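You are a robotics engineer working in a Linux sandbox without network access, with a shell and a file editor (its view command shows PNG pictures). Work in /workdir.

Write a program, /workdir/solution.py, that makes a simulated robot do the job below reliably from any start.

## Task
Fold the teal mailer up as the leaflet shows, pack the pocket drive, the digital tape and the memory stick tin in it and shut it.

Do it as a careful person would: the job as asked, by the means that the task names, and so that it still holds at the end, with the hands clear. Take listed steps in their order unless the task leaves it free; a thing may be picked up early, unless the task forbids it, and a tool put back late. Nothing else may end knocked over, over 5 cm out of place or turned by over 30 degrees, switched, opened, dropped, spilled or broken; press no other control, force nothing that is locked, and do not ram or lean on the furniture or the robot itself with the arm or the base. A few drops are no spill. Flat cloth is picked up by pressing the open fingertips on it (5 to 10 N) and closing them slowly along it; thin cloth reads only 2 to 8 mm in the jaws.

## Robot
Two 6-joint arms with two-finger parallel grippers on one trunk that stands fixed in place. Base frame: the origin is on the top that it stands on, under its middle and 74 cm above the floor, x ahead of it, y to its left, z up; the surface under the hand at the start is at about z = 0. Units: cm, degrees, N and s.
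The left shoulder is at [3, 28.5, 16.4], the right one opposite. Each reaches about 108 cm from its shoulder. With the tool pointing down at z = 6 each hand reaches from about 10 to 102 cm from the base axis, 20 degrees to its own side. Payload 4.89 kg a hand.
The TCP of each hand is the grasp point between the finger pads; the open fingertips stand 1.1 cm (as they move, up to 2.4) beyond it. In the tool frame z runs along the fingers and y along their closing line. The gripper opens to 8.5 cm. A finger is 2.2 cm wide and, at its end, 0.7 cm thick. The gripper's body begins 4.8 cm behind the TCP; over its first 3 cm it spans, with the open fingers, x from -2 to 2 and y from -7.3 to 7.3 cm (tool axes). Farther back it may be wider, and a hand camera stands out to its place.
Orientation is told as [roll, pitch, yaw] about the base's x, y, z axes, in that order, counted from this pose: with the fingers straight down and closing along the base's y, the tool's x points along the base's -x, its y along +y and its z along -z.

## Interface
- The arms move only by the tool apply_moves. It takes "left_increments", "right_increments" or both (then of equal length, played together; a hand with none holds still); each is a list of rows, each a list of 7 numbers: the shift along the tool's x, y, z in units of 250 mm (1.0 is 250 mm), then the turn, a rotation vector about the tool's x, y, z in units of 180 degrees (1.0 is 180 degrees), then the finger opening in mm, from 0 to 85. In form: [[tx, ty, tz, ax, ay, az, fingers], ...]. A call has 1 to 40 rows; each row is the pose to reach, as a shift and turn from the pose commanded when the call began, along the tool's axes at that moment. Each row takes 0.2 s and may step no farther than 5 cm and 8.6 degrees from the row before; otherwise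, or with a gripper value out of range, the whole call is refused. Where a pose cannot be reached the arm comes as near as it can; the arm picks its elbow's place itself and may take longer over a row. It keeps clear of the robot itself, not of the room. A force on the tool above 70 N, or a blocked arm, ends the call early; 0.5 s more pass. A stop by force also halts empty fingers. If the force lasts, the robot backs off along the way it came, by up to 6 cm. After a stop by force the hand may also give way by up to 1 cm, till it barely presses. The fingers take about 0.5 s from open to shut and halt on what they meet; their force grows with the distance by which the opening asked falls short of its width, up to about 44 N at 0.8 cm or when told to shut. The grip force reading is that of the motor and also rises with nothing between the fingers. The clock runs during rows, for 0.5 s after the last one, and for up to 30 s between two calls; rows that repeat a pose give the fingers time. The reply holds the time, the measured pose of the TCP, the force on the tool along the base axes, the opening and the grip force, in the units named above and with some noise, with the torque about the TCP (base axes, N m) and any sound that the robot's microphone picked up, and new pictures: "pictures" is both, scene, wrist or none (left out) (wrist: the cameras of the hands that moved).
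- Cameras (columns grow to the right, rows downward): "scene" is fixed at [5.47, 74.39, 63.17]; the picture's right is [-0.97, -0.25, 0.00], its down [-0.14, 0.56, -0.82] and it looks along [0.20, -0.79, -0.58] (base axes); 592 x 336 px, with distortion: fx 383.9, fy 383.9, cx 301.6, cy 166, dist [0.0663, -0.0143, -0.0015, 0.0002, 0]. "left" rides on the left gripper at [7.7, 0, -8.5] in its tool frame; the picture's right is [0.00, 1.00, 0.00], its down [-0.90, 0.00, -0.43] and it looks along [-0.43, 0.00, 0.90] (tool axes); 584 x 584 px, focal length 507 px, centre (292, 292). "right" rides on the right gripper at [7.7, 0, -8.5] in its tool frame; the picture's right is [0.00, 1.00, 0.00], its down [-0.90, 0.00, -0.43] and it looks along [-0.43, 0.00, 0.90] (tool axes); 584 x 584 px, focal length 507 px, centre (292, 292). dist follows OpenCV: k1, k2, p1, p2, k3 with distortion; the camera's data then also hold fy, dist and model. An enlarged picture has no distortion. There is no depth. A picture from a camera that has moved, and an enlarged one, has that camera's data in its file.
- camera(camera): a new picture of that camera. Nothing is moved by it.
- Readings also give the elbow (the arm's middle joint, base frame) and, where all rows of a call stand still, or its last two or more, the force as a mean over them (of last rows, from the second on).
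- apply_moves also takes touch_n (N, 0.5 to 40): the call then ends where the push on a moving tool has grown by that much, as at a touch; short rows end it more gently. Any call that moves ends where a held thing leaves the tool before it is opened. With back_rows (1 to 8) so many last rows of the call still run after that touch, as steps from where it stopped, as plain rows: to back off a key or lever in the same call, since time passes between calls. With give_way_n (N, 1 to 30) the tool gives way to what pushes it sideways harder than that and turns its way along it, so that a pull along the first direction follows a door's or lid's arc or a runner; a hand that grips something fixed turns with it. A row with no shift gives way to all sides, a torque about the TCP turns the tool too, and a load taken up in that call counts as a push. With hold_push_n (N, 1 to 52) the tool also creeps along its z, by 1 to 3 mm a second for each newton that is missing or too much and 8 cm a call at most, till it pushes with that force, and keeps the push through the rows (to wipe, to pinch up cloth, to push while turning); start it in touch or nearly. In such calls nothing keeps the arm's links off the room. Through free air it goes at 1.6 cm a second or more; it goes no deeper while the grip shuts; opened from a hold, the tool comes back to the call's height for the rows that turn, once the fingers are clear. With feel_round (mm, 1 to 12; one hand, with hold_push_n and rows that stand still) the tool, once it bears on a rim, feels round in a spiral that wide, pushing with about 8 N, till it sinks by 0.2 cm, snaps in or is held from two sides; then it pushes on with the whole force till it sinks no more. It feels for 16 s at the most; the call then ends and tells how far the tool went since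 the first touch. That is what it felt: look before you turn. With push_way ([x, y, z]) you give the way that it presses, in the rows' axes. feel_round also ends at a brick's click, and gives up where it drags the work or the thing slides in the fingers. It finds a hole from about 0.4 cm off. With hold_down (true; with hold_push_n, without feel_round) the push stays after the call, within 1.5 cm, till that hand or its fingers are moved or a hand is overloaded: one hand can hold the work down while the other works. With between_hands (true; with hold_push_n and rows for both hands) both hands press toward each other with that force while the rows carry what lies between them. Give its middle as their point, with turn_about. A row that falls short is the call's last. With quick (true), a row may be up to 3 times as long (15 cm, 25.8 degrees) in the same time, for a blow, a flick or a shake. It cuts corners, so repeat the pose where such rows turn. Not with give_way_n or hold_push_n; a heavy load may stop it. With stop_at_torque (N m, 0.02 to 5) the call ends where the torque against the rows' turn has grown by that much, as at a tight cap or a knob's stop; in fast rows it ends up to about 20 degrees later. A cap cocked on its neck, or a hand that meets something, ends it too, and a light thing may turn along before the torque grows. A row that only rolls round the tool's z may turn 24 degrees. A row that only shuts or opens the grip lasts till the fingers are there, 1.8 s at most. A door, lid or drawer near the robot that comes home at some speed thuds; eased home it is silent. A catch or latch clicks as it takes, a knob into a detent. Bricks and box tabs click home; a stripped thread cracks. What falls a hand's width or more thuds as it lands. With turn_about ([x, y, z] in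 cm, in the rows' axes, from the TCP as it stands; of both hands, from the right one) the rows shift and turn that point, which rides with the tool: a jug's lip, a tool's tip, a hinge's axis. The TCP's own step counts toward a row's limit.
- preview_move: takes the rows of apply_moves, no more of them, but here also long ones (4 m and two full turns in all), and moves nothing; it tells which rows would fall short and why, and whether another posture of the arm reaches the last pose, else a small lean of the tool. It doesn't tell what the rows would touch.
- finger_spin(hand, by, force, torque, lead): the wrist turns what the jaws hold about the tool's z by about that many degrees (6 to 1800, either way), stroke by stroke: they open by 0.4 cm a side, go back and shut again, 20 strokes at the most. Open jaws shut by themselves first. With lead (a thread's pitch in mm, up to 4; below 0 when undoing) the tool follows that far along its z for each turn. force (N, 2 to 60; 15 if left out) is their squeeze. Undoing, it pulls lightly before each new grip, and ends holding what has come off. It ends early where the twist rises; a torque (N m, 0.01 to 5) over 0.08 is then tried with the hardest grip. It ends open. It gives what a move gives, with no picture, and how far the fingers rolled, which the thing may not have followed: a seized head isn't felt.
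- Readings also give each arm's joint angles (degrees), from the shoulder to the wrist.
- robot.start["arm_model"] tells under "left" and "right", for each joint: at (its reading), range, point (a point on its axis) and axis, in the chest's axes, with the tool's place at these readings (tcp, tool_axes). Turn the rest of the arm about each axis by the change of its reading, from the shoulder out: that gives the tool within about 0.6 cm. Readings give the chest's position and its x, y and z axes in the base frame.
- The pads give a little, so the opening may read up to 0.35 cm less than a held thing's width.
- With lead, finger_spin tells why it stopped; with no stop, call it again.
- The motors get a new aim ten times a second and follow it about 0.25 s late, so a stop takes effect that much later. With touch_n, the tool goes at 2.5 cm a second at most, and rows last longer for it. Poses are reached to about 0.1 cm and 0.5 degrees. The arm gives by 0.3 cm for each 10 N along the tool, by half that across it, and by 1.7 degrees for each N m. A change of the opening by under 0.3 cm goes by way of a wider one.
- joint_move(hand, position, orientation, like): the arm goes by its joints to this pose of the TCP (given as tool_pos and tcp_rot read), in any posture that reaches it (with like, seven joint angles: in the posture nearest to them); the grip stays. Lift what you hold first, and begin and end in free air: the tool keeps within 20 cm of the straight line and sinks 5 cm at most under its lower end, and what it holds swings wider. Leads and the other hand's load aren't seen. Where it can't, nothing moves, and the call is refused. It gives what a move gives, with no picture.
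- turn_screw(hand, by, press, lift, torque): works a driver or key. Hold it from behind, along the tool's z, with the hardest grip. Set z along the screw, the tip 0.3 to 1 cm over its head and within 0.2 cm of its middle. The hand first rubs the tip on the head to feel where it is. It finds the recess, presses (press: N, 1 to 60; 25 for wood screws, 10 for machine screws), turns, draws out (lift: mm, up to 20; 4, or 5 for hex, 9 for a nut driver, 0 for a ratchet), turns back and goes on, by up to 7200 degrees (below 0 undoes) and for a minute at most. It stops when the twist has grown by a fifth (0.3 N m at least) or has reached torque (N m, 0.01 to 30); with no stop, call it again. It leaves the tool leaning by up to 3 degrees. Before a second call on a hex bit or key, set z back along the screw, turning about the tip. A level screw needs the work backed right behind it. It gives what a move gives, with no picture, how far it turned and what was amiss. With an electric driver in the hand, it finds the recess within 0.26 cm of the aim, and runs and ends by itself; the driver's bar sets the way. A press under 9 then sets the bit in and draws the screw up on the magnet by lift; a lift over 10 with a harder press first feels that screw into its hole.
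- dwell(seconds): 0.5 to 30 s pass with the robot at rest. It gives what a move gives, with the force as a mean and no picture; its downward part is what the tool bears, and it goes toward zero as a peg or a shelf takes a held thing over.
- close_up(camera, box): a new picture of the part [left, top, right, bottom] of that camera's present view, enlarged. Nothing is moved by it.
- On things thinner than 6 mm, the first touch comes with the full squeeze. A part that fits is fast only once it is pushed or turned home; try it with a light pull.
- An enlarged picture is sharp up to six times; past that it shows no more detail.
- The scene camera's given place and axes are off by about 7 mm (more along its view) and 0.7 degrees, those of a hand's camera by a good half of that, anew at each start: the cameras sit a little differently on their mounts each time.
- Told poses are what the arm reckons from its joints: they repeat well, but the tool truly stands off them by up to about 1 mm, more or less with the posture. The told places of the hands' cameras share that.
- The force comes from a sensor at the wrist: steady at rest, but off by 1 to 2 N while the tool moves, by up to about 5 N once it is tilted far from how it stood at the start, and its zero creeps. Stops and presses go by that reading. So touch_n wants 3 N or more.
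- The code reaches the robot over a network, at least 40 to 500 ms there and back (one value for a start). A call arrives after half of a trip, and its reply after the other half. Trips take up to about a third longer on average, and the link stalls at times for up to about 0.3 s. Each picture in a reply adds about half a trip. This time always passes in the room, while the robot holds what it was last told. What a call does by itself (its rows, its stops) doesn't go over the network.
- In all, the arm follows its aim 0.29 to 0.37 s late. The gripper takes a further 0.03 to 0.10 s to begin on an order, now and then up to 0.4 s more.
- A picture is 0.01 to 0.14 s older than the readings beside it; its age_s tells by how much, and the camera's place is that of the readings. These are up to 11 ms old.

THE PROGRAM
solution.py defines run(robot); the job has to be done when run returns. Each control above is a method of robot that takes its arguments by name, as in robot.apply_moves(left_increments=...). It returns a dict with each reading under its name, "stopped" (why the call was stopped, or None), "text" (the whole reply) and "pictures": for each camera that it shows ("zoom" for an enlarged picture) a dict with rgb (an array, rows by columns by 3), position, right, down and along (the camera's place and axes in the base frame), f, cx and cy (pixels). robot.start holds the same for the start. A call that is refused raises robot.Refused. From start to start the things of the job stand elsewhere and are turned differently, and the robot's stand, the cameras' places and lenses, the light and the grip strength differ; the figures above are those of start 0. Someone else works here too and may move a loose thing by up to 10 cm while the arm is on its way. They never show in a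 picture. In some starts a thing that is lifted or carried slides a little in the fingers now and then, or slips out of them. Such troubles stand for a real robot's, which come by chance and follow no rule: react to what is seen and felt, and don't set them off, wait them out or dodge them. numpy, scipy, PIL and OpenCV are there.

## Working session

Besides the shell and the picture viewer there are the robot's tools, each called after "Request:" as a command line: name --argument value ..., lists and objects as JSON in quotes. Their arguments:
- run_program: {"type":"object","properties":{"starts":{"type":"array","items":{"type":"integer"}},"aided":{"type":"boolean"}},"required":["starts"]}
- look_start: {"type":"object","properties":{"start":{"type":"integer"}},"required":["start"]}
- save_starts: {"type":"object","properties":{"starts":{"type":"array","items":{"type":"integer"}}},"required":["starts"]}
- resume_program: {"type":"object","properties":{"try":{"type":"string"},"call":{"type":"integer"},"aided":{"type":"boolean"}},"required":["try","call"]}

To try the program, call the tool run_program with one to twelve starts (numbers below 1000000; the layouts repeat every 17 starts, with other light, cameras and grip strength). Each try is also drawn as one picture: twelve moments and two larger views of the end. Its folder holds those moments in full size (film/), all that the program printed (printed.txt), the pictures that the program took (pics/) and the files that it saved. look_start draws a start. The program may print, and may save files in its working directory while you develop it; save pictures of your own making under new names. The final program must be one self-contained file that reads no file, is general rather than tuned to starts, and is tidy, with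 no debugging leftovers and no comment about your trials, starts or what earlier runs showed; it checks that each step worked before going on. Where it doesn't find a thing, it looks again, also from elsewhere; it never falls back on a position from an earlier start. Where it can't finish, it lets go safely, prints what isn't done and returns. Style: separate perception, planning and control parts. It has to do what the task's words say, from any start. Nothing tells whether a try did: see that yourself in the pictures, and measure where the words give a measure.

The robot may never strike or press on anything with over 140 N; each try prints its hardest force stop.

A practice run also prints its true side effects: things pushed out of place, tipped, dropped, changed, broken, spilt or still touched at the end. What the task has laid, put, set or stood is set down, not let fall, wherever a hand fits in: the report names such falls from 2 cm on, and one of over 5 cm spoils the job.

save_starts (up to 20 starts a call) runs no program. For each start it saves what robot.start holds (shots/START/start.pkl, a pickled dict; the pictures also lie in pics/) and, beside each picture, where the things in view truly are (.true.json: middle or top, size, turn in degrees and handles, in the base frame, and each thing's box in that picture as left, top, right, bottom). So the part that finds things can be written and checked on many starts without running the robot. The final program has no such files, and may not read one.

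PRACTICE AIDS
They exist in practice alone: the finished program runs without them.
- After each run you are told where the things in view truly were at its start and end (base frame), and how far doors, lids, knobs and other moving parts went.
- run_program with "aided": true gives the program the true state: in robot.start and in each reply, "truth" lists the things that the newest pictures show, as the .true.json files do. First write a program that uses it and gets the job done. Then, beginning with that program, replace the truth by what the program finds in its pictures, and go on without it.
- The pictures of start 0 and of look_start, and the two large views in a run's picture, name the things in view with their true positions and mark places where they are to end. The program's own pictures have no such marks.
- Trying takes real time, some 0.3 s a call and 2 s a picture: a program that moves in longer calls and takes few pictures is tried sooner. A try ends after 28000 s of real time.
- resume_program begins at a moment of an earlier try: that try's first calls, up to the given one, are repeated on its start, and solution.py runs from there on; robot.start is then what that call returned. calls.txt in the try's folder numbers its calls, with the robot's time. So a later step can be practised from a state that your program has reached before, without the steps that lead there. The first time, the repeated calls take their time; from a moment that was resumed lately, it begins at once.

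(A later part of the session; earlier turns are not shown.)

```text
truly, at the end (base frame, cm): teal mailer right wall top middle [34.7, -1.8, 7.3], turned to 83.3 degrees (shut 90.0, open 0.0); teal mailer left wall top middle [32.7, 17.1, 7.3], turned to 89.6 degrees (shut 90.0, open 0.0); teal mailer right lid wing middle [34.7, -0.9, 4.4], turned to 91.7 degrees (shut 90.0, open 0.0); teal mailer left lid wing middle [32.9, 16.3, 4.5], turned to 90.3 degrees (shut 90.0, open 0.0); teal mailer right outer wall middle [34.8, -2.1, 3.7], turned to 89.7 degrees (shut 90.0, open 0.0); teal mailer right inner wall middle [34.7, -1.4, 3.8], turned to 96.1 degrees (shut 90.0, open 0.0); teal mailer left outer wall middle [32.7, 17.4, 3.7], turned to 89.6 degrees (shut 90.0, open 0.0); teal mailer left inner wall middle [32.8, 16.7, 3.8], turned to 89.9 degrees (shut 90.0, open 0.0); teal mailer lid middle [33.7, 7.7, 7.1], turned to 90.3 degrees (shut 90.0, open 0.0)
truly, parts that move: teal mailer left front ear turns from 90 (shut) to 0 (open) degrees: -0 at the start, -56.9 to 159.7 on the way, 89.5 at the end; teal mailer left inner wall turns from 90 (shut) to 0 (open) degrees: 0 at the start, -0.5 to 133.4 on the way, 89.9 at the end; teal mailer left wall top turns from 90 (shut) to 0 (open) degrees: 0 at the start, -0.9 to 92.8 on the way, 89.6 at the end; teal mailer front wall turns from 90 (shut) to 0 (open) degrees: 0 at the start, -0.1 to 156.3 on the way, 89.2 at the end; teal mailer left outer wall turns from 90 (shut) to 0 (open) degrees: 0 at the start, -0.1 to 90.4 on the way, 89.6 at the end; teal mailer left lid wing turns from 90 (shut) to 0 (open) degrees: 0 at the start, 0 to 157.2 on the way, 90.3 at the end; teal mailer left back ear turns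 from 90 (shut) to 0 (open) degrees: 0 at the start, -40.4 to 145.2 on the way, 89.5 at the end; teal mailer right front ear turns from 90 (shut) to 0 (open) degrees: -0 at the start, -56.9 to 150.3 on the way, 89.6 at the end
Trying to fold the tuck flap: the crease "tuck" stands at 29 degrees.
The mailer is packed and shut.

start 60: the program ran to its end; ended at 936 s after 323 calls; force stops 0; side effects: none; picture: runs/042_start60/film.png
truly, at the start (base frame, cm): teal mailer middle [20.0, -6.7, 0.2], turned -96.0 degrees; pocket drive middle [7.9, 28.3, 1.3], turned -89.0 degrees; teal mailer inside top [20.4, -6.7, 0.3], turned -96.0 degrees; memory stick tin middle [24.9, 28.6, 1.4], turned -89.0 degrees; leaflet middle [62.5, -9.0, 13.3], turned -90.0 degrees; teal mailer left lid wing middle [40.4, 2.5, 0.2], turned to 0.0 degrees (shut 90.0, open 0.0); teal mailer tuck flap middle [48.3, -9.8, 0.2], turned to -0.0 degrees (shut 90.0, open 0.0); teal mailer lid middle [39.2, -8.8, 0.2], turned to -0.0 degrees (shut 90.0, open 0.0); teal mailer left back ear middle [30.9, 4.5, 0.2], turned to 0.0 degrees (shut 90.0, open 0.0); orange t-shirt middle [48.0, 38.9, 4.0], its own corners (two of the hem, then the upper outer ends) [[47.6, 30.8, 0.7], [45.7, 38.4, 0.6], [57.8, 40.5, 0.6], [40.7, 32.8, 0.8]], the middle of its top edge [53.3, 48.1, 0.7], 17% lying open; teal mailer back wall middle [29.7, -7.7, 0.2], turned to -0.0 degrees (shut 90.0, open 0.0); shirt basket middle [49.0, 38.0, 3.0], turned -90.0 degrees; teal mailer left outer wall middle [21.5, 6.7, 0.2], turned to 0.0 degrees (shut 90.0, open 0.0); teal mailer left wall top middle [21.9, 10.5, 0.2], turned to 0.0 degrees (shut 90.0, open 0.0); teal mailer right lid wing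 middle [37.9, -20.1, 0.2], turned to 0.0 degrees (shut 90.0, open 0.0); teal mailer left inner wall middle [22.4, 14.3, 0.2], turned to 0.0 degrees (shut 90.0, open 0.0)
truly, at the end (base frame, cm): teal mailer right wall top middle [26.5, -21.6, 7.3], turned to 84.8 degrees (shut 90.0, open 0.0); teal mailer left wall top middle [26.5, -2.5, 7.3], turned to 88.5 degrees (shut 90.0, open 0.0); teal mailer lid middle [26.5, -12.1, 7.1], turned to 90.7 degrees (shut 90.0, open 0.0); teal mailer right lid wing middle [26.5, -20.6, 4.4], turned to 93.1 degrees (shut 90.0, open 0.0); teal mailer right outer wall middle [26.5, -21.9, 3.7], turned to 89.6 degrees (shut 90.0, open 0.0); teal mailer right inner wall middle [26.5, -21.2, 3.8], turned to 94.6 degrees (shut 90.0, open 0.0); teal mailer left lid wing middle [26.6, -3.5, 4.4], turned to 92.7 degrees (shut 90.0, open 0.0); teal mailer left outer wall middle [26.5, -2.2, 3.7], turned to 89.6 degrees (shut 90.0, open 0.0); teal mailer left inner wall middle [26.5, -2.9, 3.8], turned to 90.9 degrees (shut 90.0, open 0.0); teal mailer back wall middle [32.6, -12.1, 3.7], turned to 91.1 degrees (shut 90.0, open 0.0); teal mailer tuck flap middle [20.6, -12.0, 3.7], turned to 89.0 degrees (shut 90.0, open 0.0); teal mailer front wall middle [20.3, -12.0, 3.7], turned to 89.2 degrees (shut 90.0, open 0.0)
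truly, parts that move: teal mailer left lid wing turns from 90 (shut) to 0 (open) degrees: 0 at the start, 0 to 159.6 on the way, 92.7 at the end; teal mailer tuck flap turns from 90 (shut) to 0 (open) degrees: -0 at the start, -0 to 114.1 on the way, 89 at the end; teal mailer lid turns from 90 (shut) to 0 (open) degrees: -0 at the start, -2.6 to 90.7 on the way, 90.7 at the end; teal mailer left back ear turns from 90 (shut) to 0 (open) degrees: 0 at the start, -49.2 to 142.9 on the way, 89.5 at the end; teal mailer back wall turns from 90 (shut) to 0 (open) degrees: -0 at the start, -0 to 153.8 on the way, 91.1 at the end; teal mailer left outer wall turns from 90 (shut) to 0 (open) degrees: 0 at the start, 0 to 90.4 on the way, 89.6 at the end; teal mailer left wall top turns from 90 (shut) to 0 (open) degrees: 0 at the start, -0.8 to 92.1 on the way, 88.5 at the end; teal mailer right lid wing turns from 90 (shut) to 0 (open) degrees: 0 at the start, 0 to 160.5 on the way, 93.1 at the end
The mailer is packed and shut.

start 61: the program ran to its end; ended at 567 s after 251 calls; force stops 4, the hardest at 79 N; side effects: none; picture: runs/042_start61/film.png
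truly, at the start (base frame, cm): teal mailer middle [19.5, -13.2, 0.2], turned -55.0 degrees; teal mailer inside top [19.8, -13.0, 0.3], turned -55.0 degrees; digital tape middle [17.4, 25.7, 1.3], turned -91.0 degrees; memory stick tin middle [25.8, 25.6, 1.4], turned -91.0 degrees; leaflet middle [61.1, -14.6, 13.3], turned -93.0 degrees; teal mailer tuck flap middle [42.7, 3.2, 0.2], turned to -0.0 degrees (shut 90.0, open 0.0); orange t-shirt middle [48.0, 38.9, 4.0], its own corners (two of the hem, then the upper outer ends) [[47.6, 30.8, 0.7], [45.7, 38.4, 0.6], [57.8, 40.5, 0.6], [40.7, 32.8, 0.8]], the middle of its top edge [53.3, 48.1, 0.7], 17% lying open; teal mailer right lid wing middle [41.8, -11.4, 0.2], turned to 0.0 degrees (shut 90.0, open 0.0); shirt basket middle [49.0, 38.0, 3.0], turned -90.0 degrees; teal mailer lid middle [35.2, -2.1, 0.2], turned to -0.0 degrees (shut 90.0, open 0.0); teal mailer right back ear middle [34.4, -17.7, 0.2], turned to 0.0 degrees (shut 90.0, open 0.0); teal mailer back wall middle [27.5, -7.6, 0.2], turned to -0.0 degrees (shut 90.0, open 0.0); teal mailer left lid wing middle [28.7, 7.2, 0.2], turned to 0.0 degrees (shut 90.0, open 0.0); teal mailer right outer wall middle [27.2, -24.2, 0.2], turned to 0.0 degrees (shut 90.0, open 0.0); teal mailer right wall top middle [29.5, -27.3, 0.2], turned to 0.0 degrees (shut 90.0, open 0.0); teal mailer left back ear middle [20.3, 2.3, 0.2], turned to 0.0 degrees (shut 90.0, open 0.0)
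truly, at the end (base frame, cm): teal mailer middle [37.3, -5.2, 0.2], turned -90.0 degrees; pocket drive middle [8.8, 25.8, 1.3], turned -91.0 degrees; teal mailer inside top [37.7, -5.2, 0.3], turned -90.0 degrees; digital tape middle [17.4, 25.7, 1.3], turned -91.0 degrees; memory stick tin middle [25.8, 25.6, 1.4], turned -91.0 degrees; teal mailer right inner wall middle [37.2, -18.4, 8.0], turned to 8.7 degrees (shut 90.0, open 0.0); teal mailer right wall top middle [37.2, -20.5, 4.8], turned to 77.0 degrees (shut 90.0, open 0.0); teal mailer left front ear middle [33.7, 4.2, 3.8], turned to 92.5 degrees (shut 90.0, open 0.0); teal mailer right front ear middle [33.5, -15.1, 3.8], turned to 80.1 degrees (shut 90.0, open 0.0); teal mailer right lid wing middle [45.0, -16.6, 13.2], turned to 0.9 degrees (shut 90.0, open 0.0); teal mailer right outer wall middle [37.2, -17.8, 2.3], turned to 37.9 degrees (shut 90.0, open 0.0); teal mailer left lid wing middle [45.1, 6.1, 13.2], turned to 0.4 degrees (shut 90.0, open 0.0); teal mailer front wall middle [30.9, -5.2, 3.7], turned to 85.6 degrees (shut 90.0, open 0.0); teal mailer left back ear middle [41.2, 4.7, 3.9], turned to 81.9 degrees (shut 90.0, open 0.0); teal mailer lid middle [45.1, -5.3, 13.1], turned to -0.1 degrees (shut 90.0, open 0.0); teal mailer right back ear middle [41.1, -15.1, 3.9], turned to 82.2 degrees (shut 90.0, open 0.0)
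truly, parts that move: teal mailer tuck flap turns from 90 (shut) to 0 (open) degrees: -0 at the start, -0 to 68.4 on the way, 26.1 at the end; teal mailer right lid wing turns from 90 (shut) to 0 (open) degrees: 0 at the start, 0 to 1 on the way, 0.9 at the end; teal mailer lid turns from 90 (shut) to 0 (open) degrees: -0 at the start, -2 to 6.9 on the way, -0.1 at the end; teal mailer right back ear turns from 90 (shut) to 0 (open) degrees: 0 at the start, -42.5 to 143.6 on the way, 82.2 at the end; teal mailer back wall turns from 90 (shut) to 0 (open) degrees: -0 at the start, -0.1 to 152.1 on the way, 82.8 at the end; teal mailer left lid wing turns from 90 (shut) to 0 (open) degrees: 0 at the start, 0 to 1.1 on the way, 0.4 at the end; teal mailer right outer wall turns from 90 (shut) to 0 (open) degrees: 0 at the start, -0.1 to 90.4 on the way, 37.9 at the end; teal mailer right wall top turns from 90 (shut) to 0 (open) degrees: 0 at the start, -0.9 to 138.1 on the way, 77 at the end
Trying to fold the right side wall: a hand met something hard.
Trying to fold the right side wall: a hand met something hard.
Trying to fold the right side wall: a hand met something hard.
Trying to fold the right side wall: a hand met something hard.
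Not done: fold the right side wall, fold the left side wall, pack the pocket drive, pack the digital tape, pack the memory stick tin, fold the left wing, fold the right wing, fold the tuck flap, fold the lid.

start 73: the program ran to its end; ended at 814 s after 352 calls; force stops 0; side effects: none; picture: runs/042_start73/film.png
truly, at the start (base frame, cm): teal mailer middle [17.7, -5.7, 0.2], turned -60.0 degrees; pocket drive middle [8.1, 27.9, 1.3], turned -88.0 degrees; digital tape middle [16.7, 28.2, 1.3], turned -88.0 degrees; memory stick tin middle [25.1, 28.5, 1.4], turned -88.0 degrees; leaflet middle [62.5, -10.9, 13.3], turned -91.0 degrees; teal mailer right lid wing middle [40.1, -5.7, 0.2], turned to 0.0 degrees (shut 90.0, open 0.0); teal mailer tuck flap middle [42.2, 8.7, 0.2], turned to -0.0 degrees (shut 90.0, open 0.0); teal mailer lid middle [34.3, 4.1, 0.2], turned to -0.0 degrees (shut 90.0, open 0.0); orange t-shirt middle [48.0, 38.9, 4.0], its own corners (two of the hem, then the upper outer ends) [[47.6, 30.8, 0.7], [45.7, 38.4, 0.6], [57.8, 40.5, 0.6], [40.7, 32.8, 0.8]], the middle of its top edge [53.3, 48.1, 0.7], 17% lying open; teal mailer right back ear middle [32.2, -11.4, 0.2], turned to 0.0 degrees (shut 90.0, open 0.0); teal mailer back wall middle [26.1, -0.7, 0.2], turned to -0.0 degrees (shut 90.0, open 0.0); shirt basket middle [49.0, 38.0, 3.0], turned -90.0 degrees; teal mailer left lid wing middle [28.6, 13.9, 0.2], turned to 0.0 degrees (shut 90.0, open 0.0); teal mailer right outer wall middle [24.5, -17.2, 0.2], turned to 0.0 degrees (shut 90.0, open 0.0); teal mailer left back ear middle [19.8, 9.8, 0.2], turned to 0.0 degrees (shut 90.0, open 0.0); teal mailer right inner wall middle [28.4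, -23.9, 0.2], turned to 0.0 degrees (shut 90.0, open 0.0)
truly, at the end (base frame, cm): teal mailer right wall top middle [26.5, -18.4, 7.3], turned to 84.3 degrees (shut 90.0, open 0.0); teal mailer left wall top middle [26.7, 0.7, 7.3], turned to 89.1 degrees (shut 90.0, open 0.0); teal mailer right lid wing middle [26.6, -17.6, 4.4], turned to 89.2 degrees (shut 90.0, open 0.0); teal mailer right outer wall middle [26.5, -18.7, 3.7], turned to 89.6 degrees (shut 90.0, open 0.0); teal mailer left lid wing middle [26.7, -0.2, 4.4], turned to 90.7 degrees (shut 90.0, open 0.0); teal mailer right inner wall middle [26.5, -18.0, 3.8], turned to 95.1 degrees (shut 90.0, open 0.0); teal mailer lid middle [26.6, -8.8, 7.1], turned to 90.5 degrees (shut 90.0, open 0.0); teal mailer left outer wall middle [26.7, 1.0, 3.7], turned to 89.6 degrees (shut 90.0, open 0.0); teal mailer left inner wall middle [26.7, 0.3, 3.8], turned to 90.3 degrees (shut 90.0, open 0.0)
truly, parts that move: teal mailer right lid wing turns from 90 (shut) to 0 (open) degrees: 0 at the start, 0 to 154.7 on the way, 89.2 at the end; teal mailer tuck flap turns from 90 (shut) to 0 (open) degrees: -0 at the start, -0 to 114 on the way, 89.1 at the end; teal mailer lid turns from 90 (shut) to 0 (open) degrees: -0 at the start, -3.5 to 90.5 on the way, 90.5 at the end; teal mailer right back ear turns from 90 (shut) to 0 (open) degrees: 0 at the start, -40 to 142.1 on the way, 89.5 at the end; teal mailer back wall turns from 90 (shut) to 0 (open) degrees: -0 at the start, -0.2 to 151.5 on the way, 91.1 at the end; teal mailer left lid wing turns from 90 (shut) to 0 (open) degrees: 0 at the start, 0 to 157.8 on the way, 90.7 at the end; teal mailer right outer wall turns from 90 (shut) to 0 (open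) degrees: 0 at the start, -0.1 to 90.4 on the way, 89.6 at the end; teal mailer left back ear turns from 90 (shut) to 0 (open) degrees: 0 at the start, -40 to 143.6 on the way, 89.5 at the end
Trying to pack the memory stick tin: it is not between the fingers.
The mailer is packed and shut.

start 76: the program ran to its end; ended at 790 s after 323 calls; force stops 0; side effects: none; picture: runs/042_start76/film.png
truly, at the start (base frame, cm): teal mailer middle [15.8, -12.8, 0.2], turned -79.0 degrees; pocket drive middle [8.3, 27.4, 1.3], turned -101.0 degrees; teal mailer inside top [16.2, -12.7, 0.3], turned -79.0 degrees; digital tape middle [16.8, 25.8, 1.3], turned -101.0 degrees; memory stick tin middle [25.0, 24.2, 1.4], turned -101.0 degrees; leaflet middle [62.0, -6.1, 13.3], turned -89.0 degrees; teal mailer tuck flap middle [43.7, -7.5, 0.2], turned to -0.0 degrees (shut 90.0, open 0.0); orange t-shirt middle [48.0, 38.9, 4.0], its own corners (two of the hem, then the upper outer ends) [[47.6, 30.8, 0.7], [45.7, 38.4, 0.6], [57.8, 40.5, 0.6], [40.7, 32.8, 0.8]], the middle of its top edge [53.3, 48.1, 0.7], 17% lying open; teal mailer lid middle [34.7, -9.2, 0.2], turned to -0.0 degrees (shut 90.0, open 0.0); shirt basket middle [49.0, 38.0, 3.0], turned -90.0 degrees; teal mailer left lid wing middle [32.7, 1.9, 0.2], turned to 0.0 degrees (shut 90.0, open 0.0); teal mailer right lid wing middle [36.9, -20.4, 0.2], turned to 0.0 degrees (shut 90.0, open 0.0); teal mailer back wall middle [25.4, -11.0, 0.2], turned to -0.0 degrees (shut 90.0, open 0.0); teal mailer left back ear middle [23.0, 1.0, 0.2], turned to 0.0 degrees (shut 90.0, open 0.0); teal mailer right back ear middle [27.5, -23.1, 0.2], turned to 0.0 degrees (shut 90.0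, open 0.0)
truly, at the end (base frame, cm): teal mailer right wall top middle [28.8, -21.3, 7.3], turned to 86.6 degrees (shut 90.0, open 0.0); teal mailer left wall top middle [27.0, -2.4, 7.3], turned to 89.7 degrees (shut 90.0, open 0.0); teal mailer lid middle [27.9, -11.9, 7.2], turned to 89.6 degrees (shut 90.0, open 0.0); teal mailer right lid wing middle [28.7, -20.4, 4.5], turned to 93.7 degrees (shut 90.0, open 0.0); teal mailer right outer wall middle [28.8, -21.7, 3.7], turned to 89.6 degrees (shut 90.0, open 0.0); teal mailer right inner wall middle [28.7, -21.0, 3.8], turned to 92.8 degrees (shut 90.0, open 0.0); teal mailer left lid wing middle [27.1, -3.3, 4.5], turned to 92.3 degrees (shut 90.0, open 0.0); teal mailer left outer wall middle [27.0, -2.1, 3.7], turned to 89.6 degrees (shut 90.0, open 0.0); teal mailer left inner wall middle [27.0, -2.8, 3.8], turned to 89.7 degrees (shut 90.0, open 0.0); teal mailer tuck flap middle [22.0, -12.4, 3.9], turned to 90.1 degrees (shut 90.0, open 0.0); teal mailer front wall middle [21.7, -12.4, 3.7], turned to 89.2 degrees (shut 90.0, open 0.0); teal mailer back wall middle [33.9, -11.3, 3.7], turned to 91.1 degrees (shut 90.0, open 0.0)
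truly, parts that move: teal mailer tuck flap turns from 90 (shut) to 0 (open) degrees: -0 at the start, -0 to 114.2 on the way, 90.1 at the end; teal mailer lid turns from 90 (shut) to 0 (open) degrees: -0 at the start, -3.4 to 89.6 on the way, 89.6 at the end; teal mailer left lid wing turns from 90 (shut) to 0 (open) degrees: 0 at the start, 0 to 160.2 on the way, 92.3 at the end; teal mailer right lid wing turns from 90 (shut) to 0 (open) degrees: 0 at the start, 0 to 162.7 on the way, 93.7 at the end; teal mailer back wall turns from 90 (shut) to 0 (open) degrees: -0 at the start, -0.1 to 151.6 on the way, 91.1 at the end; teal mailer left back ear turns from 90 (shut) to 0 (open) degrees: 0 at the start, -40.7 to 144.3 on the way, 89.5 at the end; teal mailer right back ear turns from 90 (shut) to 0 (open) degrees: 0 at the start, -40.7 to 145.1 on the way, 89.5 at the end; teal mailer right outer wall turns from 90 (shut) to 0 (open) degrees: 0 at the start, -0.1 to 90.4 on the way, 89.6 at the end
The mailer is packed and shut.

start 166: the program ran to its end; ended at 507 s after 231 calls; force stops 4, the hardest at 77 N; side effects: none; picture: runs/042_start166/film.png
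truly, at the start (base frame, cm): teal mailer middle [17.7, 6.3, 0.2], turned 133.0 degrees; pocket drive middle [53.3, -15.2, 1.3], turned 125.0 degrees; teal mailer inside top [17.4, 6.0, 0.3], turned 133.0 degrees; digital tape middle [46.3, -20.2, 1.3], turned 125.0 degrees; memory stick tin middle [39.5, -25.0, 1.4], turned 125.0 degrees; orange t-shirt middle [30.7, -48.3, 3.9], its own corners (two of the hem, then the upper outer ends) [[24.8, -42.5, 0.7], [31.8, -46.2, 0.6], [25.5, -56.7, 0.6], [30.8, -38.7, 0.8]], the middle of its top edge [34.3, -58.2, 0.7], 17% lying open; teal mailer left front ear middle [33.0, 3.8, 0.2], turned to -0.0 degrees (shut 90.0, open 0.0); shirt basket middle [29.4, -48.4, 3.0], turned 140.0 degrees; outgoing tray middle [46.3, -20.2, 0.5], turned 125.0 degrees; teal mailer front wall middle [24.8, 12.9, 0.2], turned to 0.0 degrees (shut 90.0, open 0.0); teal mailer left inner wall middle [32.0, -9.2, 0.2], turned to 0.0 degrees (shut 90.0, open 0.0); teal mailer left wall top middle [29.4, -6.4, 0.2], turned to 0.0 degrees (shut 90.0, open 0.0); teal mailer left outer wall middle [26.8, -3.5, 0.2], turned to 0.0 degrees (shut 90.0, open 0.0)
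truly, at the end (base frame, cm): teal mailer middle [31.0, 12.8, 0.2], turned -90.0 degrees; pocket drive middle [53.3, -15.2, 1.3], turned 125.0 degrees; teal mailer inside top [31.4, 12.8, 0.3], turned -90.0 degrees; digital tape middle [46.3, -20.2, 1.3], turned 125.0 degrees; memory stick tin middle [39.5, -25.0, 1.4], turned 125.0 degrees; teal mailer right inner wall middle [30.9, 1.6, 8.5], turned to 15.0 degrees (shut 90.0, open 0.0); teal mailer right wall top middle [30.9, -1.2, 6.0], turned to 73.3 degrees (shut 90.0, open 0.0); teal mailer left front ear middle [27.5, 22.3, 3.6], turned to 91.0 degrees (shut 90.0, open 0.0); teal mailer right front ear middle [27.5, 3.2, 3.6], turned to 86.3 degrees (shut 90.0, open 0.0); teal mailer left lid wing middle [38.5, 24.2, 13.2], turned to 0.2 degrees (shut 90.0, open 0.0); teal mailer right lid wing middle [38.4, 1.5, 13.2], turned to 0.9 degrees (shut 90.0, open 0.0); teal mailer right outer wall middle [30.9, 0.8, 2.9], turned to 51.3 degrees (shut 90.0, open 0.0); teal mailer left back ear middle [34.7, 22.7, 3.8], turned to 82.2 degrees (shut 90.0, open 0.0); teal mailer right back ear middle [34.7, 3.0, 3.8], turned to 82.4 degrees (shut 90.0, open 0.0); teal mailer front wall middle [24.7, 12.9, 3.7], turned to 88.8 degrees (shut 90.0, open 0.0); teal mailer lid middle [38.4, 12.8, 13.2], turned to -0.2 degrees (shut 90.0, open 0.0)
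truly, parts that move: teal mailer left front ear turns from 90 (shut) to 0 (open) degrees: -0 at the start, -52.1 to 159.4 on the way, 91 at the end; teal mailer front wall turns from 90 (shut) to 0 (open) degrees: 0 at the start, 0 to 155 on the way, 88.8 at the end; teal mailer left inner wall turns from 90 (shut) to 0 (open) degrees: 0 at the start, -0.4 to 0.6 on the way, 0.3 at the end; teal mailer left wall top turns from 90 (shut) to 0 (open) degrees: 0 at the start, -0.6 to 0.3 on the way, -0.2 at the end; teal mailer left outer wall turns from 90 (shut) to 0 (open) degrees: 0 at the start, -0.1 to 0.7 on the way, 0.1 at the end; teal mailer left back ear turns from 90 (shut) to 0 (open) degrees: 0 at the start, -44.4 to 144.8 on the way, 82.2 at the end; teal mailer right front ear turns from 90 (shut) to 0 (open) degrees: -0 at the start, -52.1 to 150.1 on the way, 86.3 at the end; teal mailer left lid wing turns from 90 (shut) to 0 (open) degrees: 0 at the start, 0 to 0.3 on the way, 0.2 at the end
Trying to fold the right side wall: a hand met something hard.
Trying to fold the right side wall: a hand met something hard.
Trying to fold the right side wall: a hand met something hard.
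Trying to fold the right side wall: a hand met something hard.
Not done: fold the right side wall, fold the left side wall, pack the pocket drive, pack the digital tape, pack the memory stick tin, fold the left wing, fold the right wing, fold the tuck flap, fold the lid.
```

```bash
cd /workdir && ls dev runs | tail -80 && wc -l src/*.py
```

```text
016_start7
017_start7
018_start7
019_start7
020_start7
021_start7
022_start7
023_start7
024_start7
025_start7
026_start7
027_start7
028_start7
029_start7
030_start7
031_start7
032_start0
032_start10
032_start13
032_start14
032_start2
032_start3
032_start5
032_start8
033_start13
033_start3
033_start5
034_start0
034_start10
034_start14
035_start0
035_start10
036_start10
037_start17
037_start18
037_start19
037_start20
037_start24
037_start27
038_start115
038_start21
038_start22
038_start23
038_start25
038_start26
039_start5
040_start132
040_start28
040_start29
040_start31
040_start32
040_start33
040_start38
040_start39
040_start42
040_start43
041_start149
041_start34
041_start35
041_start36
041_start37
041_start40
041_start41
041_start44
041_start50
041_start55
041_start56
041_start59
042_start166
042_start45
042_start46
042_start48
042_start49
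042_start51
042_start53
042_start57
042_start60
042_start61
042_start73
042_start76
  254 src/10_model.py
  382 src/20_perception.py
  259 src/30_planning.py
  132 src/40_control.py
  461 src/50_steps.py
  236 src/60_job.py
 1724 total
```

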